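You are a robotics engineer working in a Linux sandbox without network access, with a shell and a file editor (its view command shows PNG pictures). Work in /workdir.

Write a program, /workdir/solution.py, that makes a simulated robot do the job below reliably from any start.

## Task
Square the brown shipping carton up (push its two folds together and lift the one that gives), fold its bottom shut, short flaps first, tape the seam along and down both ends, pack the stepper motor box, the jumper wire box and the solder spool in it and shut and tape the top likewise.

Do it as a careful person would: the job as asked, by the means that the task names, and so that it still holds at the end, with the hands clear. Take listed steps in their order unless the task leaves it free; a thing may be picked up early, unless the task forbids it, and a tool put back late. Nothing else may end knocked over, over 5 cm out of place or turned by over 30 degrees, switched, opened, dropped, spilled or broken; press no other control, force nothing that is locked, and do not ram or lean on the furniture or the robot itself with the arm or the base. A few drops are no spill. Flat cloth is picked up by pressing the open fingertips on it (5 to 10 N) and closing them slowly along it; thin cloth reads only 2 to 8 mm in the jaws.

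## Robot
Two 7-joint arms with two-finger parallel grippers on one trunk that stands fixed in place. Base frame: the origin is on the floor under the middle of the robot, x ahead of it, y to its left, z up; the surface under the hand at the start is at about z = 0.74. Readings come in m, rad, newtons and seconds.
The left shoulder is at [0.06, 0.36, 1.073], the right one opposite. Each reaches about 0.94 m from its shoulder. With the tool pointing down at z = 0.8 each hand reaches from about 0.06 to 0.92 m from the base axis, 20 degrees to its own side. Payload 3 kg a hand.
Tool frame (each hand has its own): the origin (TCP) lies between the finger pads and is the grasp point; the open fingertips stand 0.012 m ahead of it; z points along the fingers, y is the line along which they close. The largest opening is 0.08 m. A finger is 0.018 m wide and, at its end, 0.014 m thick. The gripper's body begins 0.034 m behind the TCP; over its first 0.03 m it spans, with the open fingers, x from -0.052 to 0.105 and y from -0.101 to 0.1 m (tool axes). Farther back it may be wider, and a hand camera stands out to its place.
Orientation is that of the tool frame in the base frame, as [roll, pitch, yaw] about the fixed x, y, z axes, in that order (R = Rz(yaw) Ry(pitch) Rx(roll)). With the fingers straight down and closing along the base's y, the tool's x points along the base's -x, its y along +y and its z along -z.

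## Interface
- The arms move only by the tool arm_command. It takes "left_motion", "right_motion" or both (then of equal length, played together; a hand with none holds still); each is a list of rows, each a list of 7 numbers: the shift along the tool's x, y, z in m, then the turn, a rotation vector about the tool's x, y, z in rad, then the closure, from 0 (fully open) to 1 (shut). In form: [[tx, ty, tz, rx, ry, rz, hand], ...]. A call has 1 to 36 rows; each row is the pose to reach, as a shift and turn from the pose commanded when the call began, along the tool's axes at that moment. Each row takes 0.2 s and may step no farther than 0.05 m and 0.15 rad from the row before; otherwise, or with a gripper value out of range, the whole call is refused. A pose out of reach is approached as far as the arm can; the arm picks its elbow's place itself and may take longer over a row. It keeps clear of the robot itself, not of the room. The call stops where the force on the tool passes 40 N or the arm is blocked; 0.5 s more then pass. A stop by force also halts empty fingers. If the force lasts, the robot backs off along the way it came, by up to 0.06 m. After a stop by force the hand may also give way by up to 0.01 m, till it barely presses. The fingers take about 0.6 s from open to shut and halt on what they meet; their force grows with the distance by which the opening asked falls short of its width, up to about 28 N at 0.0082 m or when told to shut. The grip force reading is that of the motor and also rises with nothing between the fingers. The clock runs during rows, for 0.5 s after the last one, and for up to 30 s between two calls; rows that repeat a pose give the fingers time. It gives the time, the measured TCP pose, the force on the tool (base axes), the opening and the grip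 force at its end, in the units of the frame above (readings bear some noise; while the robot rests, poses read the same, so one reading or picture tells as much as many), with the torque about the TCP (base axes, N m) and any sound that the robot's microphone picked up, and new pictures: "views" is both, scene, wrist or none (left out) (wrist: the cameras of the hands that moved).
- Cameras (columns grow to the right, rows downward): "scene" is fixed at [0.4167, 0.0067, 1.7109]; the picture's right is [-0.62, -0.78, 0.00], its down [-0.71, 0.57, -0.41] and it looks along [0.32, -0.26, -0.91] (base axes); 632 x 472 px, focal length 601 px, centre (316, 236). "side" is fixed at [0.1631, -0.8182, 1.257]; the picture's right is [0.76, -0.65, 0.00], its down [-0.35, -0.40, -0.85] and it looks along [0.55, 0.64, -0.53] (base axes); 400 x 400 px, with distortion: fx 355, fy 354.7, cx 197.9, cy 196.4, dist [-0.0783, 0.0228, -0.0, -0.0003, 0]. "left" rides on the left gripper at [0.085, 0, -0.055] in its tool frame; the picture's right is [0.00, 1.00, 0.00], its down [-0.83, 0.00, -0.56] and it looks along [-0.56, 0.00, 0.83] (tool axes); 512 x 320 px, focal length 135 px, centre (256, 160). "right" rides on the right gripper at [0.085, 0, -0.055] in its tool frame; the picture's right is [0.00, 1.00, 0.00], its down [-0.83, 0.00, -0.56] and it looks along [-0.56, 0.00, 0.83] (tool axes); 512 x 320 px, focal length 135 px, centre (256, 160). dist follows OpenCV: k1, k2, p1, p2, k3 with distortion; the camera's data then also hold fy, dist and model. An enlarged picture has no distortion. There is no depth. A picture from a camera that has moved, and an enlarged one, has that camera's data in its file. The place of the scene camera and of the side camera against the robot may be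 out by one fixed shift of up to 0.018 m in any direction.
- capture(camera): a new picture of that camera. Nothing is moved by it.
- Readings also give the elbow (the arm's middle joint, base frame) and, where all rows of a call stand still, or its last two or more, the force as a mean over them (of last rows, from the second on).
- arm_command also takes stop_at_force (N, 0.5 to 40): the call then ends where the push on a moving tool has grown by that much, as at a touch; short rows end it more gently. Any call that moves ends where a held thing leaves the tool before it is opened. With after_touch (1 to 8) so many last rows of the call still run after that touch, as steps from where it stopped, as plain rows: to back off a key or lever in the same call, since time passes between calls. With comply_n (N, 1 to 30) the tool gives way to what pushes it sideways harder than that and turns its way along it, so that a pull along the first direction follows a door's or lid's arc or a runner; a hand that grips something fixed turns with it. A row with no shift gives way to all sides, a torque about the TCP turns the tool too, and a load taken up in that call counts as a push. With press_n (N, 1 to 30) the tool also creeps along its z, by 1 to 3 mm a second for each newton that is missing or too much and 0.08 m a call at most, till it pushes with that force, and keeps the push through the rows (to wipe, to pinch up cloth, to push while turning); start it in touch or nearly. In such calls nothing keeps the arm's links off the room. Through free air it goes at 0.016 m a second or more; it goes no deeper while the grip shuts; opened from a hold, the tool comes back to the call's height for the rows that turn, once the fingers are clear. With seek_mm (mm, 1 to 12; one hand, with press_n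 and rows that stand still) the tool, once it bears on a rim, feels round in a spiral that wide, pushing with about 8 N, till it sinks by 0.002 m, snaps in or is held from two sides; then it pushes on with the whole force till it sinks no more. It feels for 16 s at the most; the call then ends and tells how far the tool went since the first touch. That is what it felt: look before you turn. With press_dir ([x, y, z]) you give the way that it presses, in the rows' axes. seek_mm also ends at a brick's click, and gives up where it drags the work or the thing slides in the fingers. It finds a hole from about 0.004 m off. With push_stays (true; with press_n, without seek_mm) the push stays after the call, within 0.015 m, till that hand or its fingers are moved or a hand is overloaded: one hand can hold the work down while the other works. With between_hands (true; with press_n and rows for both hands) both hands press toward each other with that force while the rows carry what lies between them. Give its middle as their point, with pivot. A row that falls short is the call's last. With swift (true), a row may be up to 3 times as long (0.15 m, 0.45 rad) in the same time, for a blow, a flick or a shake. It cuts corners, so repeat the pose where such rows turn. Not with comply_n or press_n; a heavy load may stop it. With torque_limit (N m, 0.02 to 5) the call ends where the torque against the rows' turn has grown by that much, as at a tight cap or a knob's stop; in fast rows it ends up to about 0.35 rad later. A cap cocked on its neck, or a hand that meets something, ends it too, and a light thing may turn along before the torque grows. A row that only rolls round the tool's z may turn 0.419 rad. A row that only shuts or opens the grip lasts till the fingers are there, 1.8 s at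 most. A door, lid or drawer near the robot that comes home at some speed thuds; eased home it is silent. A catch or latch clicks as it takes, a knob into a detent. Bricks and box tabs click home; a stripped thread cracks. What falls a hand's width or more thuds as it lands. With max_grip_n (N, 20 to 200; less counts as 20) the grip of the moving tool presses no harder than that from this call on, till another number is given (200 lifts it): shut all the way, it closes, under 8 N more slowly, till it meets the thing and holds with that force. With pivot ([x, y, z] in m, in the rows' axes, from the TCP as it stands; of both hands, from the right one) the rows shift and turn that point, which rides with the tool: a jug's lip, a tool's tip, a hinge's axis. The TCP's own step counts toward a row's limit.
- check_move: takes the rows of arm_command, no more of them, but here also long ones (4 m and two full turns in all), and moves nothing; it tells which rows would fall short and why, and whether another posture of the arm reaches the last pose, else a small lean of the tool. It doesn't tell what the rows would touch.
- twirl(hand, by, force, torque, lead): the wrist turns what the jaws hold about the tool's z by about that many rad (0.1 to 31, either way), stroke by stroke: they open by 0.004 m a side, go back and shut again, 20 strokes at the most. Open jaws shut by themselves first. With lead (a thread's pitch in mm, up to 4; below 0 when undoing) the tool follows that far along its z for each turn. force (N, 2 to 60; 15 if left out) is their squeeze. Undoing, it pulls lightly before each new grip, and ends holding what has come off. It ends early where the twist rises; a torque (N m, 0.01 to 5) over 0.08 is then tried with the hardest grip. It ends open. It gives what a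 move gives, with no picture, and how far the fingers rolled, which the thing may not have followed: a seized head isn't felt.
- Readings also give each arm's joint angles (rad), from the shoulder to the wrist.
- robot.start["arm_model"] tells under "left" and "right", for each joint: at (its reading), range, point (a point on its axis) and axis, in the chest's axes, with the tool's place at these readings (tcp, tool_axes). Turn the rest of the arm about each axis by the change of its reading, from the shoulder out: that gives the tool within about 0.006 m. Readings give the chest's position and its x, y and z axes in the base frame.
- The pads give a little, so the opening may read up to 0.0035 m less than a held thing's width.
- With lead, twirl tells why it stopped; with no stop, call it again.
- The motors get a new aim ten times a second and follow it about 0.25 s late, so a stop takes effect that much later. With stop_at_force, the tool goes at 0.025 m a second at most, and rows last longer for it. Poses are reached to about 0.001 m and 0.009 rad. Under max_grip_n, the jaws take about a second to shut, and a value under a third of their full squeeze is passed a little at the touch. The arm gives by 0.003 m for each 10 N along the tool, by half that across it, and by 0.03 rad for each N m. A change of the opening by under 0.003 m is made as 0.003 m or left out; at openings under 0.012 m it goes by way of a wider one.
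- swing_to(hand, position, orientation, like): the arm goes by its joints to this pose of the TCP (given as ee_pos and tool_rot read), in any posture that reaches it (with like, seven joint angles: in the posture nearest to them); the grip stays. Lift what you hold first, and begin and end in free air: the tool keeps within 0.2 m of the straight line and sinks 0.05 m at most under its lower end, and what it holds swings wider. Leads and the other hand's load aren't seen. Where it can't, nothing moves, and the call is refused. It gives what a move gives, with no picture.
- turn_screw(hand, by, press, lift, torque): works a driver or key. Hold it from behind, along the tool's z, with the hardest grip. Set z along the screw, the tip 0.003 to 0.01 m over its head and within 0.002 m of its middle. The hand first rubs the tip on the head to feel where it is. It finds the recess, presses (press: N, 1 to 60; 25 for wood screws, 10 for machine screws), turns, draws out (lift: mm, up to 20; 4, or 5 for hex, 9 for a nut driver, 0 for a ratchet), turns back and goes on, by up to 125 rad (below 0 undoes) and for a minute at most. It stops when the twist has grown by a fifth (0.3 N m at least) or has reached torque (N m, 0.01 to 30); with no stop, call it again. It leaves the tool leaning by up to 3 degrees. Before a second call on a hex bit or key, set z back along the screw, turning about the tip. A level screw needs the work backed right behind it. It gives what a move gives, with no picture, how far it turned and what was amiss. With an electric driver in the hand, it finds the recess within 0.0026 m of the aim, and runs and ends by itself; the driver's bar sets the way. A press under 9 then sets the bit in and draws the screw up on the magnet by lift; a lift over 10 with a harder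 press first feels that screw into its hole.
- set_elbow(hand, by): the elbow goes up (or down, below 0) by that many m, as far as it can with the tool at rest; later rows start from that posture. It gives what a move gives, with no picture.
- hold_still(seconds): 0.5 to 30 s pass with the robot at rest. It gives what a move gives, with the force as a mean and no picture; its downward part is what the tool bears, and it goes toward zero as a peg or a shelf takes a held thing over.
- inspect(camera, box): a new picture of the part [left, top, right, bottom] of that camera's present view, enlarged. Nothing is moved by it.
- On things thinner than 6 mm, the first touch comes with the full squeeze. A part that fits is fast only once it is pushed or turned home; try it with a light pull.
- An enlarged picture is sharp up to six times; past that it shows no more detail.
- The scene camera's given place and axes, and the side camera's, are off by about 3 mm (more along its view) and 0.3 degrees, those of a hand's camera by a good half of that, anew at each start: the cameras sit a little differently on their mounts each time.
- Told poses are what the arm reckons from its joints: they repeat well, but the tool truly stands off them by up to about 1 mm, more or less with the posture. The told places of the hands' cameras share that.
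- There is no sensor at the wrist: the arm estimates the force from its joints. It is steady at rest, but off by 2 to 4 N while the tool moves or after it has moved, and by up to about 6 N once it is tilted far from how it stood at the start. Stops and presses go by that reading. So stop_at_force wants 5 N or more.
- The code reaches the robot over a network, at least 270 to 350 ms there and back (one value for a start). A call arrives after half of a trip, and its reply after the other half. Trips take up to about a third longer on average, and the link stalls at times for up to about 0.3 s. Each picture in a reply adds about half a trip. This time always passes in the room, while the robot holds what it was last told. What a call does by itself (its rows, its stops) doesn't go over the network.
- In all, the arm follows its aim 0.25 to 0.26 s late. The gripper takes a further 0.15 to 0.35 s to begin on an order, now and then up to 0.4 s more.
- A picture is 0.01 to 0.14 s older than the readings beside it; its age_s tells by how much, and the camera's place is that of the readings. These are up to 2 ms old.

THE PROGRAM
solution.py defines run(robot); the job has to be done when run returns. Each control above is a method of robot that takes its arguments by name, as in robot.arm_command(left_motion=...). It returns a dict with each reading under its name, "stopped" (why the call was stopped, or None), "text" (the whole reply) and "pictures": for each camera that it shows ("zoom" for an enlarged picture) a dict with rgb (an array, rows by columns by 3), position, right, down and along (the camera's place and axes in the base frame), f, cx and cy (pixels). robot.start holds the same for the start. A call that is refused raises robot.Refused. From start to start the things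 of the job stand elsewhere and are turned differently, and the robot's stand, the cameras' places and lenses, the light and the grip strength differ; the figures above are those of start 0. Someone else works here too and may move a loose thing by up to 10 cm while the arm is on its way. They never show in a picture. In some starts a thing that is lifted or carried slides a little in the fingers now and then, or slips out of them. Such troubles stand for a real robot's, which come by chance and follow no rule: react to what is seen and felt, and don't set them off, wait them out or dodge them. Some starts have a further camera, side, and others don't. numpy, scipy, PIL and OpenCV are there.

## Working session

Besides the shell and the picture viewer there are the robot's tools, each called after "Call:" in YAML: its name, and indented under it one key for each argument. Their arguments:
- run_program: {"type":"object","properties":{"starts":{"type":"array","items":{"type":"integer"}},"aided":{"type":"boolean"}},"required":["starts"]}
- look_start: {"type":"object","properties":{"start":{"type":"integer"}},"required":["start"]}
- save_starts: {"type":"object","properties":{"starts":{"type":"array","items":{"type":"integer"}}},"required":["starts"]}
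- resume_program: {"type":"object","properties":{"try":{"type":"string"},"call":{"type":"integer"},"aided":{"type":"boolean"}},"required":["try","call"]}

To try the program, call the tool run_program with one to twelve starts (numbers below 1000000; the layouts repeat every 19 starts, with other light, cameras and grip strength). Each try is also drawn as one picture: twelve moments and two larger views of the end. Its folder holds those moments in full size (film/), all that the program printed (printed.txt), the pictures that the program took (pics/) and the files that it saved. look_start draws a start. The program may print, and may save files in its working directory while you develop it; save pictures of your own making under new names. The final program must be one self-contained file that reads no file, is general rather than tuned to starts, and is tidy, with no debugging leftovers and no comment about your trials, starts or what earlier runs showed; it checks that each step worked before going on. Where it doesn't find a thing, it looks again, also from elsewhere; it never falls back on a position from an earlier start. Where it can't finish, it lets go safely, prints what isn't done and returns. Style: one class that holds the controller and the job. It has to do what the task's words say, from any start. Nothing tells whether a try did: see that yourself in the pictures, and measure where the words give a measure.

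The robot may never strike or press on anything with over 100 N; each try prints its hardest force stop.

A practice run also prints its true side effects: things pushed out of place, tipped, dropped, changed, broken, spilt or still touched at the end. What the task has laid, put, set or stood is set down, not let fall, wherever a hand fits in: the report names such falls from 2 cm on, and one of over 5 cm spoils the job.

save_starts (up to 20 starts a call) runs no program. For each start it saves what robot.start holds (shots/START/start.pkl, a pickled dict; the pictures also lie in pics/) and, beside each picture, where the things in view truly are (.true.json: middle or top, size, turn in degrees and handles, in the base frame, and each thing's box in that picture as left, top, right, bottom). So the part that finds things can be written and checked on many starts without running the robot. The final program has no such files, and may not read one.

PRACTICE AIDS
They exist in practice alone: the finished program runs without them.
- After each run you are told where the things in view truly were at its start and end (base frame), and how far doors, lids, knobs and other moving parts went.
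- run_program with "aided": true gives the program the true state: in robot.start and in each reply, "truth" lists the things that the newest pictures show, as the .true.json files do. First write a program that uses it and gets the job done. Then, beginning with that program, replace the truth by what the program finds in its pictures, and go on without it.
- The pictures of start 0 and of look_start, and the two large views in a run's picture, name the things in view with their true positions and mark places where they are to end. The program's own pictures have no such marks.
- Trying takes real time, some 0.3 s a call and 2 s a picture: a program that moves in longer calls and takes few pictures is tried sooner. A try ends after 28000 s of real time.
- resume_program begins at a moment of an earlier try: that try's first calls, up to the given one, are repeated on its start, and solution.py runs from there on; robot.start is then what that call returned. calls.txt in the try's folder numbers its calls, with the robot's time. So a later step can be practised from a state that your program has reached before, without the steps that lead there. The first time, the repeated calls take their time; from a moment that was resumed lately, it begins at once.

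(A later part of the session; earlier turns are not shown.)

View /workdir/tmp/m.png

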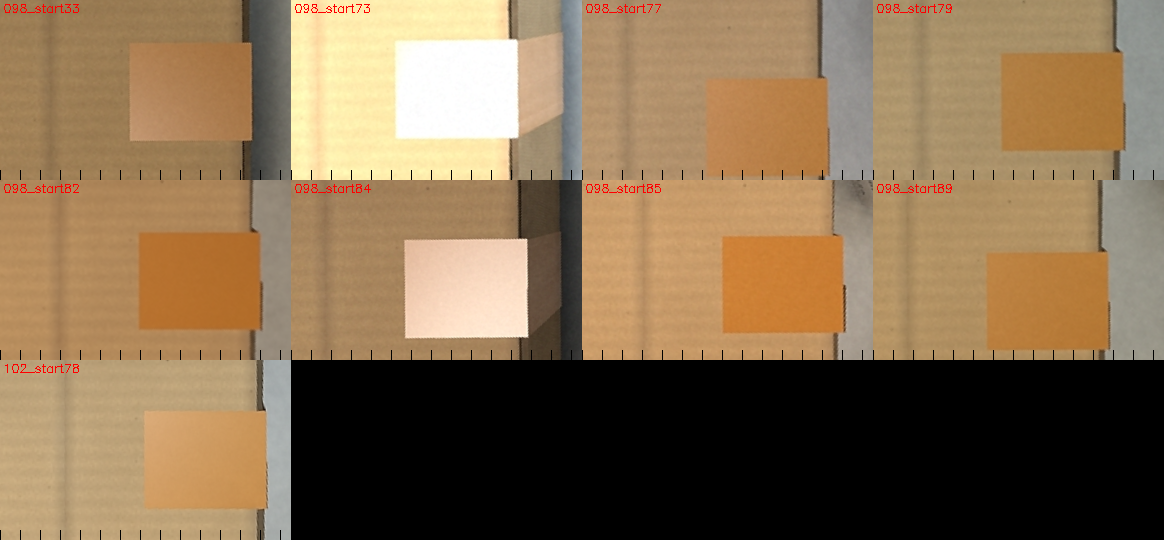

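```bash
cd /workdir; wc -l src/*; cat dev/final.sh; cat dev/build.sh; cat dev/j.py; cat src/0_head.py
```

```text
  210 src/0_head.py
  157 src/1_sight.py
  144 src/2_control.py
  178 src/3_vision.py
  336 src/4_steps.py
  192 src/5_items.py
  197 src/6_job.py
    4 src/7_run.txt
 1418 total
#!/bin/bash
cd /workdir; cat src/[0-9]_*.py src/7_run.txt > solution.py; python3 -m py_compile solution.py; wc solution.py
#!/bin/bash
# build.sh exp.py [try call] : dev build of solution.py
cd /workdir
python3 - "$@" <<'P'
import sys,glob,pickle
s=''.join(open(f).read() for f in sorted(glob.glob('src/[0-9]_*.py')))
R={}
if len(sys.argv)>2:
    st=pickle.load(open(sorted(glob.glob(f'runs/{sys.argv[2]}*/states.pkl'),key=len)[0],'rb')); n=int(sys.argv[3]); R={'n':n,'state':st[n]}
s+=f'\n\nRESUME={R!r}\n'+open('dev/tail.py').read()+open(sys.argv[1]).read()
open('solution.py','w').write(s); compile(s,'s','exec')
P
def main(b): b.job()
"""Square up a flat shipping carton, tape its bottom, pack three things in it and tape its top."""
from contextlib import suppress
from functools import cache, partial
from itertools import permutations, product

import cv2
import numpy as np
from scipy.optimize import minimize
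from scipy.spatial.transform import Rotation

X, Y, Z = np.eye(3)
TABLE = 0.74
SIDES = {'left': 1, 'right': -1}
CAMERAS = ('scene', *SIDES)

# The carton, measured between the middles of its walls (m).
LENGTH, WIDTH, HEIGHT, FLAP, CARD = 0.223, 0.153, 0.101, 0.075, 0.003
FLAT_LENGTH, FLAT_WIDTH = 0.37, 0.25
RIM_BOTTOM_UP, RIM_UPRIGHT = TABLE + 0.177, TABLE + 0.103      # height of the long flaps' creases
SPREAD = -55.0                                                  # their angle when they have been bent outwards

# The tape gun lying on its plate: origin in the middle of its roll, x towards the roller.
GUN_GRIP, GUN_ROLLER, ROLLER_RADIUS = np.array([-0.075, -0.029, 0.0]), np.array([0.111, -0.0595, 0.0]), 0.012
GUN_LEAN = -17.0                                                # of the hand, so that the handle's tail bears against it
GUN_RESTS = [(0, 0, 0.029), (90, 6, 0.06), (180, 0, 0.029),     # turn about the handle, pitch, height
             (270, -25, 0.054), (270, 0, 0.054), (270, 23, 0.054)]
CLEARING, GUN_YAW = np.array([0.6, -0.47, TABLE]), 5.0          # where there is room to turn the gun
GUN_WAY = np.array([0.55, -0.41, 0.97])                         # where it is hung upright, the wrist clear of the room's wall
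TAIL = 0.045                                                    # the roller's way on an end wall, which stops short of its middle

# The things to pack: size along the jaws, between them and upwards; the turn that leaves them alike.
JUMPER, SPOOL, STEPPER = 'jumper wire box', 'solder spool', 'stepper motor box'
GUN, FLAT, ON_END = 'tape gun', 'flat carton', 'carton on its end'
SIZES = {JUMPER: (0.105, 0.048, 0.030), SPOOL: (0.054, 0.054, 0.030), STEPPER: (0.050, 0.056, 0.048)}
SYMMETRY = {JUMPER: 180, SPOOL: 15, STEPPER: 90}
SURE = {JUMPER: 0.7, SPOOL: 0.45, STEPPER: 0.68, GUN: 0.6}  # the likeness from which a thing counts as seen
# They are stacked in the carton's middle, the only part that a hand can reach down into:
# place across the carton, height of what they stand on, lean of the hand.
STACK = {JUMPER: (0.008, 0.0035, 25), SPOOL: (0.034, 0.0335, 27), STEPPER: (-0.027, 0.0335, 4)}
GRIP_DEPTH, CARRY_HEIGHT, LEANS = 0.006, TABLE + 0.245, (25, 15, 0, 35)
PARKING = {JUMPER: (0.78, 0.2), SPOOL: (0.68, 0.205), STEPPER: (0.74, 0.06)}

# The hand, and where both arms work well together.
TIP, FINGER_WIDTH, FINGER_THICKNESS, OPENING = 0.012, 0.018, 0.014, 0.08
HAND = np.array([(0, side * y, z, radius) for side in (1, -1) for y, z, radius in (     # as balls, in its own axes
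    (0.047, 0.004, 0.01), (0.053, -0.016, 0.013), (0.088, -0.048, 0.015),
    (0.075, -0.062, 0.029), (0.045, -0.062, 0.029), (0.015, -0.062, 0.029))]
    + [(-0.038, 0, -0.06, 0.016), (0.087, 0.02, -0.055, 0.022), (0.087, -0.02, -0.055, 0.022)]
    + [(0, 0, z, 0.05) for z in (-0.12, -0.16, -0.2, -0.24)])
SHOULDER, UPPER_ARM, FOREARM, FOREARM_BULGE = np.array([0.06, 0.36, 1.073]), 0.326, 0.393, 0.075
WRIST, WRIST_OFFSET = 0.207, 0.088
STIFFNESS = 2700.0                                              # N per m that the arm gives
TURNING_PLACE, FLAT_PLACE = np.array([0.55, -0.15, TABLE]), np.array([0.555, -0.085, TABLE])
STATION, STATION_YAW = np.array([0.58, -0.04, TABLE]), 22.0
OPEN_CARTON = [(STATION, STATION_YAW, size) for size in ((0.23, 0.16, 0.177), (0.23, 0.28, 0.15))]      # body, spread flaps
BENCH = np.array([0.68, -0.31, TABLE]), 0, (0.72, 1.28, 0.1)    # where things are sought
BACKDROP_X, BACKDROP_Y = 0.8, 0.15                              # the instruction card leans beyond this corner
HOME = {'left': np.array([0.45, 0.25, 1.08]), 'right': np.array([0.45, -0.33, 1.08])}
LOOKOUTS = {'left': [(0.45, 0.25, 1.08), (0.62, 0.1, 1.1), (0.33, 0.36, 1.12)],
            'right': [(0.45, -0.33, 1.08), (0.5, -0.56, 1.05), (0.33, -0.42, 1.12)]}
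POSTURE = {'left': [-0.1, -0.45, -0.1, 2.5, 0.0, 1.1, -0.2], 'right': [0.0, -0.5, 0.05, 2.5, 0.0, 1.1, 0.05]}


def unit(vector):
    return vector / np.linalg.norm(vector, axis=-1, keepdims=True)


def rot(axis, degrees):
    return cv2.Rodrigues(unit(axis) * np.radians(degrees))[0]


def sin(degrees):
    return np.sin(np.radians(degrees))


def cos(degrees):
    return np.cos(np.radians(degrees))


def wrap(degrees, period=360.0):
    """The same angle, within half a period of zero."""
    return (degrees + period / 2) % period - period / 2


def frame(z, x):
    """The tool's axes with the fingers along z and the camera towards x."""
    z = unit(z)
    x = unit(x - z * np.dot(x, z))
    return np.column_stack([x, np.cross(z, x), z])


def down(yaw, lean=0.0):
    """Fingers down; at yaw 0 the camera is on the robot's side. A lean raises the camera."""
    return rot(Z, yaw) @ frame(-Z, -X) @ rot(Y, lean)


def touching(point, normal, axes, closure):
    """Where the TCP is when the foremost fingertip corner touches a face at this point."""
    half = OPENING * (1 - closure) / 2 + FINGER_THICKNESS
    x, y = -(axes.T @ normal)[:2]
    corner = [FINGER_WIDTH / 2 * np.clip(x / 0.1, -1, 1), half * np.clip(y / 0.1, -1, 1), TIP]
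    return point - axes @ corner


def hand_yaw(hand, yaw):
    """The same yaw, counted within the range over which this wrist turns."""
    middle = -70 * SIDES[hand]
    return middle + wrap(yaw - middle)


def distance(points, box):
    """From points to a box that stands on the table: (place, yaw, (length, width, height))."""
    place, yaw, size = box
    outside = abs((points - place) @ rot(Z, yaw)) - np.array(size) * [0.5, 0.5, 1]
    return np.linalg.norm(np.maximum(outside, 0), axis=-1) + np.minimum(outside.max(axis=-1), 0)


def outline(name, places, yaw):
    """Points on the footprint of a thing at each of these places."""
    points = np.array(list(product((-0.5, 0, 0.5), (-0.5, 0, 0.5), [0]))) * SIZES[name]
    return places[..., None, :] + (points if name == SPOOL else points @ rot(Z, -yaw))


def grip_height(name):
    return Z * (SIZES[name][2] - GRIP_DEPTH)


def hand_clearance(tcp, axes, boxes, shut=False):
    hand = HAND[HAND[:, 2] < -0.03] if shut else HAND
    balls = np.asarray(tcp)[..., None, :] + hand[:, :3] @ axes.T
    return np.min([distance(balls, box) - hand[:, 3] for box in boxes], axis=(0, -1))


def arm_in(hand, tcp, axes):
    """How far an arm with its elbow up is from being stretched, and points inside its forearm, which bulges on the inner side."""
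    shoulder = elbow = SHOULDER * [1, SIDES[hand], 1]
    flange, raised, spans = tcp - axes[:, 2] * WRIST, Z + Y * SIDES[hand] * 0.3, []
    for _ in range(3):
        inward = unit((elbow - flange) @ axes[:, :2] @ axes[:, :2].T)
        wrist = flange + inward * WRIST_OFFSET
        way, span = unit(wrist - shoulder), np.linalg.norm(wrist - shoulder, axis=-1, keepdims=True)
        along = np.minimum((span ** 2 + UPPER_ARM ** 2 - FOREARM ** 2) / (2 * span), UPPER_ARM)
        elbow = shoulder + way * along + unit(raised - way * (way @ raised)[..., None]) * np.sqrt(UPPER_ARM ** 2 - along ** 2)
        spans.append(span[..., 0])
    bulge = np.cross(inward, axes[:, 2]) * SIDES[hand] * FOREARM_BULGE
    return UPPER_ARM + FOREARM - spans[0], np.array([wrist + (elbow - wrist) * part + aside for part in (0, 0.2) for aside in (0, bulge)])


def ease(hand, tcp, yaw, lean, boxes, caution=1.0, shut=False):
    """How much room and reach an arm has to spare in a pose, up to a comfortable amount; negative if none."""
    axes = down(yaw, lean)
    slack, forearm = arm_in(hand, tcp, axes)
    forearm = np.min([distance(forearm, box) for box in boxes], axis=(0, 1))
    balls = tcp[..., None, :] + HAND[:, :3] @ axes.T
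    depth = np.where(balls[..., 1] - HAND[:, 3] < BACKDROP_Y, balls[..., 0] + HAND[:, 3] - (balls[..., 2] - TABLE) / 2, 0)
    free_to = np.maximum(BACKDROP_X, np.where(tcp[..., 1] < BACKDROP_Y + 0.02, tcp[..., 0] + 0.045, 0))
    winding = np.full_like(free_to, min((150 - abs(wrap(yaw + 70 * SIDES[hand]))) / 1000, 0.025))
    return np.minimum.reduce([slack - 0.008, forearm - 0.057, winding,
                              2 * hand_clearance(tcp, axes, boxes, shut) - 0.004, (free_to - depth.max(axis=-1)) * caution])


def best_press(point, shift, boxes):
    """The (hand, yaw, lean) with which a point is best drawn along, or None. A stretched arm presses unevenly."""
    poses = []
    for (hand, side), yaw, lean in product(SIDES.items(), range(-195, 61, 15), (-30, -15, 0, 20, 35, 45)):
        axes = down(yaw * side, lean)
        tcps = point + Z * TIP + [0 * Z, shift, axes @ Z * -0.09]
        room, slack = ease(hand, tcps, yaw * side, lean, boxes, 0.1, True).min(), arm_in(hand, tcps, axes)[0].min()
        if room > -0.012:
            poses.append((room + min(slack, 0.06) / 3 - abs(lean) / 1e4 + side * 0.003, (hand, yaw * side, lean)))
    return max(poses)[1] if poses else None


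@cache
def spots_to_pack_from(name, yaw):
    """The places beside the open carton where the left hand can take a thing up at this yaw."""
    places = block(np.arange(0.55, 0.865, 0.01), np.arange(-0.1, 0.215, 0.01), [TABLE])
    places = places[(places[:, 0] < BACKDROP_X - 0.025) | (places[:, 1] > BACKDROP_Y + 0.03)]
    return places[ease('left', places + grip_height(name), yaw, STACK[name][2], OPEN_CARTON) > 0.004]


def flat_path(centre, angle):
    """The flat carton's poses on its way into place: drawn clear, turned, then pushed in."""
    turn = wrap(90 - angle)
    if abs(turn) < 8 and np.linalg.norm(centre - FLAT_PLACE) < 0.03:
        return [(centre, angle), (FLAT_PLACE, angle + turn)]
    turned = [(TURNING_PLACE, angle + np.clip(turn, -80, 80) * part) for part in np.linspace(0, 1, 13)]
    return ([(place, angle) for place in np.linspace(centre, TURNING_PLACE, 4)[:-1]] + turned
            + [(FLAT_PLACE, angle + turn)] * int(abs(turn) <= 80))


def gun_grip(place, yaw):
    return place + rot(Z, yaw) @ GUN_GRIP + Z * GUN_RESTS[0][2]


def gun_pose(top, yaw, along, height, tilt, wind=0.0, aside=0.0, shorter=0.0):
    """The hand's pose that brings the hanging gun's roller to a point, given from the middle of the carton's top.

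    The hand is wound on about its grip, so that the jaws press the roller on a wall like a spring.
    """
    held = rot(Z, yaw) @ np.column_stack([-Z, X, -Y]) @ rot(Z, tilt)
    roller = top + rot(Z, yaw) @ np.array([along, aside, height])
    return roller + held @ (GUN_GRIP - GUN_ROLLER + X * shorter), held @ rot(Z, wind) @ down(0, GUN_LEAN)


def paced(speed, *pairs):
    """Waypoints of both hands, to be reached at this speed."""
    return [[(*pose, None, None)[:3] + (speed,) for pose in pair] for pair in pairs]
```

```bash
cd /workdir; cat src/4_steps.py
```

```text
    # ------------------------------------------------------------------ the flat carton

    def drag_flat(self, centre, goal):
        """Slides the flat carton to the goal under the right hand's open fingertips."""
        press, end = centre + Z * 0.019, goal + Z * 0.019
        self.move(right=(press + Z * 0.15, down(0), 0))
        self.confirm()
        self.move(right=[(press + Z * 0.04,), (press + Z * 0.012, None, None, 0.07), (press, None, None, 0.015)])
        self.move(right=[(end,), (end + Z * 0.12,)], speed=0.12)

    def turn_flat(self, centre, angle):
        """Slides and turns the flat carton along its path under both hands' fingertips."""
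        path = flat_path(centre, angle)
        middle = (path[0][1] + path[-1][1]) / 2

        def hands(place, turn, height):
            return [(place + rot(Z, turn - middle) @ Y * side * 0.1 + Z * height, down(turn - middle - side * 90), 0.7)
                    for side in SIDES.values()]

        self.move_both([hands(*path[0], 0.15), hands(*path[0], 0.09)])
        self.confirm()
        self.move_both(paced(0.1, hands(*path[0], 0.031)) + paced(0.015, hands(*path[0], 0.0195)))
        self.move_both([hands(*pose, 0.0195) for pose in path[1:]], speed=0.1)
        self.move_both([hands(*path[-1], 0.15)])

    def square_up(self, centre, angle, risen=0):
        """Pushes the two folds together, lifts the right one and bends the creases past square.

        centre is that of the carton when flat, risen the angle by which its short walls stand already.
        """
        u = rot(Z, angle) @ X
        across = np.cross(Z, u)
        fixed = centre + u * FLAT_LENGTH / 2
        crease = fixed - u * 0.22
        upright = frame(-Z, u), frame(-Z, -u)

        def beside(clear, height):
            return [(centre + side * u * (FLAT_LENGTH / 2 + clear) + Z * height, axes, 0.3)
                    for side, axes in zip(SIDES.values(), upright)]

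        def hands(wall, push=0.0):
            give = u * push / 2400
            tilt = rot(across, np.interp(wall, [20, 45], [0, 22]))
            room = max(0, 0.019 - 0.068 * cos(wall) / sin(wall)) + max(0, wall - 112) * 0.0012
            stop = fixed + u * (0.018 + room) - give + Z * 0.003 + tilt @ (Z * TIP - u * FINGER_WIDTH / 2)
            lean = rot(across, np.interp(wall, [55, 105], [0, 35]))
            fold = crease - u * (0.15 * cos(wall) + CARD * sin(wall)) + give + Z * (CARD + WIDTH * sin(wall))
            depth = np.interp(wall, [30, 80], [0.005, 0.017])
            return (stop, tilt @ upright[0]), (fold + lean @ (Z * (TIP - depth) - u * FINGER_WIDTH / 2), lean @ upright[1])

        if risen:
            for clear, height in ((0.04, 0.15), (0.03, 0)):
                self.move_both([[(tcp + side * u * clear + Z * height, axes, 0.3)
                                 for side, (tcp, axes) in zip(SIDES.values(), hands(risen))]])
        else:
            self.move_both([beside(0.025, 0.15), beside(0.025, 0.08)])
            self.confirm()
            self.move_both([beside(0.025, 0.04)] + paced(0.05, beside(0.025, 0.015), beside(0.007, 0.015)))
            self.move_both([hands(2, 28)], speed=0.02)
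            self.move_both([hands(wall, 28) for wall in range(3, 12)], speed=0.04)
        self.move_both([hands(wall, max(2, 28 * (12 / wall) ** 1.6)) for wall in range(min(max(12, risen), 60), 61, 2)], speed=0.05)
        self.move_both([hands(wall) for wall in (*range(63, 114, 3), *range(114, 135, 2))], speed=0.08)
        self.call('hold_still', seconds=2)
        self.move(right=[(hands(wall)[1][0] + Z * 0.0006 * (134 - wall),) for wall in range(134, 85, -4)], speed=0.1)
        self.move(left=self.shifted('left', u * 0.04 + Z * 0.2) + (upright[0],),
                  right=self.shifted('right', Z * 0.04 - u * 0.09) + (upright[1],))

    # ------------------------------------------------------------------ turning the carton

    def roll_over(self, centre, yaw, half, hold, goal, last_yaw, swing, lean, by=90):
        """Takes the carton between both hands and rolls it away from the robot, by a quarter turn or less.

        half is half its size between the hands, hold the point pressed as seen from its centre,
        goal where that centre is set down and swing the height that it needs on the way.
        """
        def hands(middle, part, clear):
            axes = rot(Z, yaw + (last_yaw - yaw) * part) @ rot(Y, 90 - by + by * part)
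            poses = []
            for side in SIDES.values():
                tool = frame(-side * Y * cos(lean) + X * sin(lean), -X)
                tcp = touching(hold + side * Y * (half + clear), side * Y, tool, 0.55)
                poses.append((middle + axes @ tcp, axes @ tool, 0.55))
            return poses

        high = [np.r_[point[:2], TABLE + swing] for point in (centre, goal)]
        self.move_both([hands(centre + Z * 0.1, 0, 0.07)])
        self.confirm()
        self.move_both([hands(centre, 0, 0.025)])
        free = self.force('left') - self.force('right')
        self.move_both([hands(centre, 0, -0.004)], speed=0.04)
        if (self.force('left') - self.force('right') - free) @ rot(Z, yaw) @ Y < 6:
            raise RuntimeError('the carton is not between the hands')
        self.move_both([hands(high[0], 0, -0.004)], speed=0.1)
        self.move_both([hands(high[0] + (high[1] - high[0]) * part, part, -0.004) for part in np.linspace(0, 1, 14)[1:]]
                       + [hands(goal + Z * 0.012, 1, -0.004)], speed=0.15)
        self.move_both([hands(goal, 1, -0.004), hands(goal, 1, 0.006)], speed=0.03)
        self.move_both([hands(goal, 1, 0.04), hands(goal + Z * 0.1, 1, 0.07)])

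    def swivel(self, centre, yaw, rim, goal=STATION):
        """Lifts the carton by its short flaps, which holds it square, and sets it down at the goal, turned for the work."""
        def hands(part, height, closure):
            turn, middle = yaw + (STATION_YAW - yaw) * part, centre + (goal - centre) * part
            return [(middle + rot(Z, turn) @ (side * (X * LENGTH / 2 + Y * 0.012)) + Z * (rim - TABLE + height),
                     down(turn - side * 90, -5), closure) for side in SIDES.values()]

        self.move(**{hand: self.turning(hand, pose[0], yaw - SIDES[hand] * 90, -5) for hand, pose in zip(SIDES, hands(0, 0.14, 0))})
        self.confirm()
        self.move_both([hands(0, 0.1, 0.4), hands(0, 0.056, 0.4)], speed=0.12)
        self.move_both([hands(0, 0.056, 1)] * 2, max_grip_n=20)
        self.move_both([hands(part, 0.066, 1) for part in np.linspace(0, 1, 12)], speed=0.1)
        self.move_both([hands(1, 0.056, 1)], speed=0.03)
        self.move_both([hands(1, 0.056, 0.6)] * 4 + [hands(1, 0.14, 0.6)])
        self.carton = goal, STATION_YAW

    # ------------------------------------------------------------------ flaps

    def fold_short_flaps(self, centre, yaw, rim):
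        """Pushes both short flaps in, and so far down that they stay level.

        The open hands straddle the end walls, askew so as to fit between the long flaps. Their inner fingers do the work.
        """
        def hands(inward, height, lean=5):
            poses = []
            for side in SIDES.values():
                tool = rot(Z, yaw) @ rot(Y, side * lean) @ rot(X, -side * 10) @ down(-32 - side * 90)
                pad = np.array([side * (LENGTH / 2 - inward), 0, rim - TABLE - CARD + height])
                poses.append((centre + rot(Z, yaw) @ pad - tool @ (Z * TIP - Y * OPENING / 2), tool, 0))
            return poses

        self.move(**{hand: self.turning(hand, pose[0], yaw - 32 - SIDES[hand] * 90, -10) + [pose]
                     for hand, pose in zip(SIDES, hands(-0.04, 0.11, -10))})
        self.confirm()
        self.move_both([hands(-0.04, 0.05, -6)], speed=0.12)
        self.move_both([hands(-0.02, 0.05, -3), hands(0.005, 0.045, 0), hands(0.03, 0.033), hands(0.035, 0)], speed=0.06)
        self.move_both([hands(0.033, -0.02), hands(0.025, -0.031), hands(0.017, -0.035)], speed=0.03)
        self.call('hold_still', seconds=5)
        self.move_both([hands(0.033, -0.02), hands(0.03, 0.02), hands(0.015, 0.12)], speed=0.15)

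    def on_long_flaps(self, centre, yaw, rim, angle, reach, tool, face, push=0.0, closure=0.0):
        """Both hands on the outer (face 1) or inner (face -1) faces of the long flaps."""
        axes = rot(Z, yaw)
        poses = []
        for side in SIDES.values():
            along = Z * cos(angle) - side * Y * sin(angle)
            normal = face * (side * Y * cos(angle) + Z * sin(angle))
            point = side * Y * WIDTH / 2 + Z * (rim - TABLE) + along * reach + normal * (CARD / 2 - push / STIFFNESS)
            poses.append((centre + axes @ touching(point, normal, tool(side), closure), axes @ tool(side), closure))
        return poses

    def spread_long_flaps(self, centre, yaw, rim):
        """Bends both long flaps outwards, so that a hand fits into the carton."""
        def hands(angle, reach=0.06, push=0.0):
            return self.on_long_flaps(centre, yaw, rim, angle, reach, lambda side: down(-side * 90, -20), -1, push)

        self.move_both([hands(9, 0.14)])
        self.confirm()
        self.move_both([hands(17, 0.058)])
        self.move_both([hands(angle, 0.056, 5) for angle in range(0, -111, -10)], speed=0.08)
        self.move_both([hands(-70), hands(-35), hands(-25, 0.14)], speed=0.15)

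    def fold_long_flaps(self, centre, yaw, rim, first):
        """Pushes both long flaps from the angle first until they lie shut."""
        def hands(angle, push=0.0):
            pitch = np.interp(angle, [60, 90], [60, 55])
            reach = np.interp(angle, [0, 30, 60, 90], [0.06, 0.055, 0.045, 0.04])
            return self.on_long_flaps(centre, yaw, rim, angle, reach, lambda side: down(side * 90, pitch), 1, push)

        self.move_both([[(p + Z * 0.1, axes, closure) for p, axes, closure in hands(first, -130)]])
        self.confirm()
        self.move_both([hands(first, -70)])
        self.move_both([hands(angle, 3) for angle in np.linspace(first, 30, 10)], speed=0.07)
        self.move_both([hands(angle, 8) for angle in range(40, 91, 10)], speed=0.06)
        self.move_both([hands(90, -130), [(p + Z * 0.1,) for p, _, _ in hands(10, -130)]], speed=0.15)

    def hold_flaps_shut(self, centre, yaw, rim):
        """The left hand presses both long flaps shut at the carton's near end."""
        axes = down(yaw, -8)
        tcp = touching(centre + rot(Z, yaw) @ X * -0.09 + Z * (rim - TABLE + CARD / 2), Z, axes, 0)
        self.move(left=(tcp + Z * 0.11, axes, 0))
        self.confirm()
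        self.move(left=(tcp + Z * 0.055,))
        self.move(left=[(tcp + Z * height, None, closure) for height, closure in (
            (0.042, 0.15), (0.032, 0.3), (0.02, 0.4), (-0.005, 0.45))], speed=0.035)

    # ------------------------------------------------------------------ tape

    def slide_gun(self, place, goals, yaw, lean):
        """Presses the right hand's fingertips on the side of the gun's roll and draws it along the goals."""
        press = touching(Z * 0.052, Z, down(yaw, lean), 0.55)
        self.move(right=self.turning('right', place + press + Z * 0.2, yaw, lean) + [(place + press + Z * 0.08, None, 0.55)])
        place = place + self.confirm(['right'], 0.02)
        self.move(right=[(place + press + Z * 0.015, None, None, 0.08), (place + press, None, None, 0.015)])
        self.move(right=[(goal + press,) for goal in goals], speed=0.08)
        self.move(right=self.shifted('right', Z * 0.15))
        self.gun = goals[-1], self.gun[1]

    def steer_gun(self, place, yaw):
        """Grips the handle of the gun that lies on its plate, and turns it on the table."""
        backwards = 0 if -80 < yaw < 180 else 180
        turns = np.linspace(hand_yaw('right', yaw + backwards), GUN_YAW + backwards, 13)
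        self.move(right=self.turning('right', gun_grip(place, yaw) + Z * 0.13, turns[0]))
        place = place + self.confirm(['right'], 0.02)
        self.move(right=[(gun_grip(place, yaw) + Z * 0.04, None, 0.2), (gun_grip(place, yaw), None, None, 0.06)])
        self.move(right=[(None, None, 1)] * 2, max_grip_n=20)
        self.move(right=[(gun_grip(place, turn - backwards), down(turn)) for turn in turns], turn=0.5)
        self.release('right', 0.2)
        self.move(right=self.shifted('right', Z * 0.12))
        self.gun = place, GUN_YAW

    def topple_gun(self, place, yaw, turn):
        """Pinches the roll of the gun that stands on edge, draws it into the open and lays it over onto its plate."""
        def hand(angle, height=0.108):
            tilt = rot(np.cross(Z, plate), angle)
            return CLEARING - plate * 0.051 + tilt @ (Z * height - plate * 0.029), tilt @ down(GUN_YAW)

        first = 30 + wrap(yaw - 30, 180)
        plate = rot(Z, yaw - first + GUN_YAW + turn) @ X
        outward = (place - SHOULDER * [1, -1, 1]) * (X + Y)
        reach_out = rot(np.cross(outward, Z), np.interp(np.linalg.norm(outward), [0.76, 0.87], [0, 30]))
        self.move(right=self.turning('right', place + Z * 0.26 - unit(outward) * 0.05, first)[:-1]
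                  + [(place + Z * 0.108 + reach_out @ Z * 0.152, reach_out @ down(first))])
        place = place + self.confirm(['right'], 0.02)
        self.move(right=[(place + Z * 0.108 + reach_out @ Z * 0.05,), (place + Z * 0.108, None, None, 0.06)])
        self.move(right=[(None, None, 1)] * 2, max_grip_n=20)
        self.move(right=[hand(angle) for angle in range(0, 46, 9)], speed=0.07, turn=0.5)
        self.release('right', 0)
        self.move(right=[hand(45, 0.17) + (None, 0.06), hand(0, 0.23)])
        self.gun = CLEARING, yaw - first + GUN_YAW

    def flip_gun(self, place, yaw):
        """Hangs the gun that lies plate up from its tail, and lays it down the other way, trailing its nose."""
        def hand(along, height, lean=0.0):
            return CLEARING + rot(Z, GUN_YAW) @ X * way * along + Z * height, down(GUN_YAW, -way * lean)

        tail = place + rot(Z, yaw) @ np.array([-0.167, 0.029, 0.029])
        first = 30 + wrap(yaw - 30, 180)
        way = -round(cos(yaw - first))
        self.move(right=self.turning('right', tail + Z * 0.2, first))
        tail = tail + self.confirm(['right'], 0.02)
        self.move(right=[(tail + Z * 0.04, None, 0.2), (tail, None, None, 0.06)])
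        self.move(right=[(None, None, 1)] * 2, max_grip_n=20)
        self.move(right=[((tail + place) / 2 + Z * 0.2,), (place + Z * 0.32,), hand(0.05, 0.32)], speed=0.1, turn=0.5)
        self.move(right=[(None, None, 1)] * 2, max_grip_n=200)
        self.move(right=[hand(0.05, 0.32, 28), hand(0.05, 0.283, 28), hand(-0.05, 0.245, 20), hand(-0.14, 0.15),
                         hand(-0.173, 0.045), hand(-0.175, 0.029) + (None, 0.03)], speed=0.08, turn=0.4)
        self.release('right', 0.2)
        self.move(right=self.shifted('right', Z * 0.15))
        self.gun = CLEARING, GUN_YAW + 90 - 90 * way

    def take_gun(self):
        """Looks at the gun from close by, grips its handle and lifts it."""
        above = gun_grip(*self.gun) + Z * 0.13
        self.move(right=(above, down(self.gun[1]), 0))
        place, yaw, turn = self.find_gun(['right'])
        grip = gun_grip(place, yaw)
        if turn or np.linalg.norm(grip + Z * 0.13 - self.aim['right'][0]) > 0.02:
            raise RuntimeError('the tape gun has been moved')
        self.gun_home = self.gun_home or self.gun
        self.move(right=[(grip + Z * 0.03, down(yaw, GUN_LEAN), 0.2), (grip + Z * 0.008, None, None, 0.06), (grip, None, None, 0.02)])
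        self.seize('right', 200)
        self.carry('right', [(grip + Z * 0.02, None, None, 0.05), (grip + Z * 0.07, None, None, 0.12)])

    def carry_gun(self, path):
        """Carries the gun and makes sure that it has not slid: its handle has to darken the top of the hand's picture."""
        self.carry('right', path)
        green = self.call('capture', camera='right')['pictures']['right']['rgb'][..., 1]
        rows, columns = green.shape
        if np.median(green[:rows // 2, columns * 2 // 5:columns * 3 // 5]) > green.mean() / 3:
            raise RuntimeError('the tape gun has slid in the fingers')

    def gun_off_carton(self):
        """Waypoints that take the hanging gun off the carton, wherever its roller is."""
        (centre, yaw), (tcp, axes) = self.carton, self.aim['right']
        roller = tcp + axes @ down(0, GUN_LEAN).T @ (GUN_ROLLER - GUN_GRIP)
        along, aside, height = (roller - centre) @ rot(Z, yaw)
        out, clear = rot(Z, yaw) @ X * np.sign(along) * 0.02, RIM_BOTTOM_UP - TABLE + 0.04
        return [(tcp + out, None, None, 0.06), (tcp + out + Z * max(0, clear - height),),
                gun_pose(centre, yaw, np.clip(along, -0.05, 0.05), clear, 0, aside=-0.23)] * bool(aside > -0.18)

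    def put_gun_back(self):
        grip, axes = gun_grip(*self.gun_home), down(self.gun_home[1], GUN_LEAN)
        hanging = self.gun_off_carton() + [(GUN_WAY,), (GUN_WAY, axes)] if self.aim['right'][1][2, 2] > -0.9 else []
        self.carry('right', hanging + [(grip + Z * 0.07, axes), (grip + Z * 0.015, None, None, 0.06), (grip, None, None, 0.025)])
        self.release('right', 0.2)
        self.move(right=self.shifted('right', Z * 0.12))
        self.gun = self.gun_home

    def steady_carton(self, top, yaw):
        """The left hand makes way for the gun and presses on the carton's edge instead."""
        axes = rot(Z, yaw)
        tool = axes @ down(-90, -35)
        edge = touching(top + axes @ np.array([0.02, WIDTH / 2 - 0.015, 0]), Z, tool, 0)
        self.move(left=[self.shifted('left', Z * 0.04 - axes @ X * 0.02), (top + axes @ np.array([-0.1, 0.14, 0.08]),),
                        (edge + axes @ Y * 0.06 + Z * 0.05, tool, 0), (edge + Z * 0.012,)])
        self.move(left=(edge - Z * 0.006,), speed=0.03)

    def run_tape(self, centre, yaw, rim):
        """Rolls tape up the far wall, along the seam and down the near wall, and cuts it there.

        The seam counts as taped if the tape was heard to run all the way in one piece.
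        """
        top = centre + Z * (rim - TABLE + CARD / 2)
        end, radius, gun = (LENGTH + CARD) / 2, ROLLER_RADIUS, partial(gun_pose, top, yaw)
        wall = end + radius

        def roll(*poses, speed=0.03):
            self.heard = ''
            self.move(right=[gun(*pose) for pose in poses], speed=speed, turn=0.25)
            return self.heard

        self.carry_gun([(GUN_WAY,), (GUN_WAY, gun(0, 0, 0)[1]), gun(0.05, 0.03, 0, aside=-0.2)])
        self.carry_gun([gun(wall + 0.023, 0.03, 16) + (None, 0.12), gun(wall + 0.018, -TAIL, 16)])
        weight, gap = self.force('right')[2], self.gap('right')
        if 'rip' not in roll((wall, -TAIL, 16), (wall, -TAIL, 16, -5), (wall, -0.018, 16, -8)):
            roll((wall + 0.012, -0.018, 16), speed=0.06)
            raise RuntimeError('the tape does not take hold')
        seam = roll((wall, -0.004, 16, -5), (end + 0.002, 0.004, 17), (end, radius, 18), (end - 0.022, radius, 20))
        if self.gap('right') > gap + 0.0017:
            raise RuntimeError("the roller has caught on the carton's edge")
        seam += roll((end - 0.022, radius - 0.002, 20))
        gun = partial(gun, shorter=np.clip((7 + weight - self.force('right')[2]) / STIFFNESS, -0.004, 0.003))
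        seam += roll((end - 0.022, radius - 0.002, 20), speed=0.02)
        self.steady_carton(top, yaw)
        seam += roll((0.03, 0.008, 28), (0.04 - end, 0.007, 42), (-end, 0.007, 58), speed=0.07)
        seam += roll((-end - 0.008, 0.006, 60), (-wall - 0.004, 0.001, 66), (-wall - 0.004, -0.004, 72))
        for wind in (3, 6, 9):
            seam += roll((-wall, -0.009, 73, wind), (-wall, -0.02, 73, wind + 1))
            if 'rip' in roll((-wall, -TAIL, 73, wind + 3)):
                self.taped = rim if seam.count('rip') > 3 and 'snap' not in seam else None
                break
            roll((-wall - 0.006, -TAIL, 73), (-wall - 0.006, -0.009, 73), speed=0.06)
        roll((-wall, -TAIL, 60, 2), (-wall, 0.002 - TAIL, 48, 2))
        for out, tilt in ((0.006, 38), (0.004, 30), (0.002, 22)):
            if 'snap' in roll((-end - out, 0.007 - TAIL, tilt)):
                break
```

```bash
cd /workdir; cat src/6_job.py src/7_run.txt
```

```text
    # ------------------------------------------------------------------ the job
    # Each stage first looks. It tells True if it sees its work done, and otherwise works on it.

    def lay_ready(self):
        """Moves the things out of the way, and then the flat carton into place."""
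        centre, angle = self.flat = self.find_flat(self.flat)
        self.align_scene_camera(centre, angle)
        path = flat_path(centre, angle)
        self.flat_lane = [(*pose, (FLAT_LENGTH, FLAT_WIDTH, 0.013)) for pose in path + flat_path(*path[-1])]
        self.find_items(STACK, ['scene', 'left'])
        self.go_home()
        self.expect(FLAT, centre, angle)
        if self.in_the_way():
            self.make_way(self.in_the_way, self.flat_lane[:1], aside=True)
        elif abs(angle - 90) < 6 and np.linalg.norm(centre - FLAT_PLACE) < 0.012:
            return True
        elif np.linalg.norm((centre - SHOULDER)[:2]) > 0.77:
            self.drag_flat(centre, TURNING_PLACE)
            self.flat = TURNING_PLACE, angle
        else:
            self.turn_flat(centre, angle)
            self.flat = path[-1]

    def square_carton(self):
        offset = X * (FLAT_LENGTH - LENGTH) / 2
        if self.lying is not None:
            middle, angle, wall = self.find_lying()
            if wall > 68:
                return True
            if wall > 12:
                return self.square_up(middle - rot(Z, angle) @ offset, angle, int(wall))
        if self.lay_ready():
            centre, angle = self.flat
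            self.lying = (*(centre + rot(Z, angle) @ (offset + X * 0.015))[:2], angle, 80)
            self.square_up(centre, angle)

    def turn_bottom_up(self):
        if self.carton:
            with suppress(LookupError):
                return bool(self.find_standing(RIM_BOTTOM_UP, (0, 0)))
        middle, angle, wall = self.find_lying()
        self.carton = None
        middle = middle - rot(Z, angle) @ X * WIDTH * cos(wall) / 2 + Z * 0.0785
        self.roll_over(middle, angle - 90, 0.113, Z * 0.042, STATION + Z * 0.126, 0, 0.165, 0)
        self.carton = STATION, 90

    def line_up(self, rim, *flaps):
        """Brings the open carton to the station. Until its bottom is taped, it has to be held square too."""
        centre, yaw, skew, _, _ = self.find_standing(rim, *flaps)
        if abs(yaw - STATION_YAW) < 6 and np.linalg.norm(centre - STATION) < 0.02 and (abs(skew) < 6 or self.taped):
            return True
        self.swivel(centre, yaw, rim)

    def open_wide(self):
        if self.line_up(RIM_UPRIGHT, (0, 0), (0, SPREAD)):
            return self.found[-1] < -35 or self.spread_long_flaps(*self.carton, RIM_UPRIGHT)

    def shut_short_flaps(self, rim, long):
        centre, yaw, _, short, _ = self.find_standing(rim, (0, long), (88, long))
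        if short > 55:
            return True
        self.fold_short_flaps(centre, yaw, rim)

    def shut_long_flaps(self, rim, long):
        centre, yaw, _, _, long = self.find_standing(rim, (88, long), (88, 42))
        if long > 25:
            return True
        self.fold_long_flaps(centre, yaw, rim, int(long) - 6)

    def lay_gun_ready(self, rim):
        """A gun that has fallen is drawn into the open, laid on its plate and turned so that it can be gripped."""
        centre, turned = self.carton
        place, yaw, turn = self.find_gun(['scene', 'right'], standing_carton(rim, *centre[:2], turned, 0, 88, 45)[0][1])
        if turn in (90, 270):
            self.topple_gun(place, yaw, turn)
        elif place[1] > -0.34 or abs(yaw - GUN_YAW) > 70 and np.linalg.norm(place - CLEARING) > 0.05:
            carton = centre, turned, (LENGTH + 0.01, WIDTH + 0.01, 0.22)
            _, *grasp = max((ease('right', place + Z * 0.064, turn, lean, [carton], 0.1) - abs(lean) / 1e4, turn, lean)
                            for turn, lean in product(range(-60, 196, 15), (0, -12, -22, 35)))
            self.slide_gun(place, [place - Y * 0.12] * bool(place[1] > -0.34) + [CLEARING], *grasp)
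        elif abs(yaw - GUN_YAW) > 70 and not turn:
            self.steer_gun(place, yaw)
        elif turn:
            self.flip_gun(place, yaw)
        else:
            return True

    def tape_seam(self, rim):
        if not self.lay_gun_ready(rim):
            return False
        if self.taped == rim and (np.linalg.norm(self.gun[0] - self.gun_home[0]) > 0.025 or abs(self.gun[1] - self.gun_home[1]) > 15):
            self.take_gun()
            return self.put_gun_back()
        self.go_home()
        centre, yaw, _, _, long = self.find_standing(rim, (88, 40), (88, 88))
        if long > 75 and self.taped == rim:
            return True
        if abs(yaw - STATION_YAW) > 6 or np.linalg.norm(centre - STATION - X * 0.01) > 0.025:      # the gun would not reach both ends
            middle = Z * (rim - TABLE - HEIGHT / 2)
            self.roll_over(centre + middle, yaw, 0.078, X * -0.03, STATION + middle, STATION_YAW, middle[2] + 0.012, 15, by=0)
            self.carton = STATION, STATION_YAW
            return False
        self.hold_flaps_shut(centre, yaw, rim)
        self.take_gun()
        self.run_tape(centre, yaw, rim)
        self.put_gun_back()
        self.move(left=self.shifted('left', Z * 0.1))

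    def turn_upright(self):
        centre, yaw, *_ = self.find_standing(RIM_BOTTOM_UP, (90, 90))
        self.roll_over(centre + Z * 0.126, yaw, 0.078, 0 * Z, STATION + Z * 0.113, STATION_YAW, 0.182, 15)
        self.expect(ON_END, STATION, STATION_YAW)
        self.roll_over(STATION + Z * 0.113, STATION_YAW, 0.078, Z * 0.01 - X * 0.03, STATION + Z * 0.052, STATION_YAW, 0.14, 15)
        self.carton = STATION, STATION_YAW
        self.go_home()
        return bool(self.find_standing(RIM_UPRIGHT, (0, 0)))

    def pack(self, name):
        if not self.open_wide():
            return False
        if self.brought != name:
            self.find_items(self.items, ['scene', 'left'], self.sought(*self.found)[0][1])
            self.go_home()
            along, across, _ = abs((self.items[name][0] - STATION) @ rot(Z, STATION_YAW))
            if along < 0.13 and across < 0.165:
                return self.uncover(name)
            grasp = self.packing_grasp(name)
            if not grasp:
                return self.make_way(lambda: [] if self.packing_grasp(name) else [name], OPEN_CARTON, aside=False)
            self.take_item(name, *grasp)
            self.brought = name
            self.lower_into(name)
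        inside = self.find_inside(name)
        if not inside:
            self.brought = None
            return False
        along, across, _ = (inside[0] - self.slot(name)) @ rot(Z, self.carton[1])
        if name == JUMPER or abs(across) < 0.009 or abs(along) > 0.014:
            del self.items[name]
            return True
        self.items[name] = inside
        self.take_item(name, self.carton[1] - 90, np.interp(STACK[name][0] + across, *zip(STACK[STEPPER][::2], STACK[SPOOL][::2])))
        self.lower_into(name)

    def stages(self):
        closing = {rim: [(f"fold the {end}'s short flaps", partial(self.shut_short_flaps, rim, long)),
                         (f"fold the {end}'s long flaps", partial(self.shut_long_flaps, rim, long)),
                         (f'tape the {end}', partial(self.tape_seam, rim))]
                   for rim, long, end in ((RIM_BOTTOM_UP, 0, 'bottom'), (RIM_UPRIGHT, SPREAD, 'top'))}
        return [('square the carton up', self.square_carton),
                ('turn it bottom up', self.turn_bottom_up), ('line it up', partial(self.line_up, RIM_BOTTOM_UP, (0, 0))),
                *closing[RIM_BOTTOM_UP],
                ('turn it upright', self.turn_upright), ("open the top's long flaps", self.open_wide),
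                *((f'pack the {name}', partial(self.pack, name)) for name in STACK), *closing[RIM_UPRIGHT]]

    def back_off(self):
        """Sets down what the hands hold and takes them clear."""
        for hand, put_back in (('right', self.put_gun_back), ('left', self.put_item_back)) * 2:
            if self.holds(hand):
                with suppress(RuntimeError):
                    put_back()
        for hand in filter(self.holds, SIDES):
            self.move_hand(hand, (np.r_[self.aim[hand][0][:2], TABLE + TIP],), stop_at_force=8, may_stop=True)
        self.loaded.clear()
        self.move(**{hand: [(None, None, 0)] * 3 + [self.shifted(hand, Z * 0.1 * (self.aim[hand][0][2] < 1.03))] for hand in SIDES},
                  may_stop=True)
        self.go_home()

    def see_through(self, stage):
        troubles = 0
        for _ in range(40):
            try:
                self.go_home()
                if stage():
                    return
            except (RuntimeError, self.robot.Refused) as trouble:
                print(f'Starting over, since {trouble}.')
                troubles += 4 if 'force' in str(trouble) or 'blocked' in str(trouble) else 1
                if troubles > 12:
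                    break
                self.back_off()
        raise RuntimeError('it failed again and again')

    def do_job(self):
        stages = self.stages()
        try:
            self.go_home()
            self.learn_cameras()
            while stages:
                self.see_through(stages[0][1])
                del stages[0]
            self.go_home()
        except (RuntimeError, LookupError, self.robot.Refused) as trouble:
            with suppress(RuntimeError, self.robot.Refused):
                self.back_off()
            print(f'Stopped, since {trouble}. Not done:', '; '.join(name for name, _ in stages) or 'taking the hands home')


def run(robot):
    CartonPacker(robot).do_job()
```

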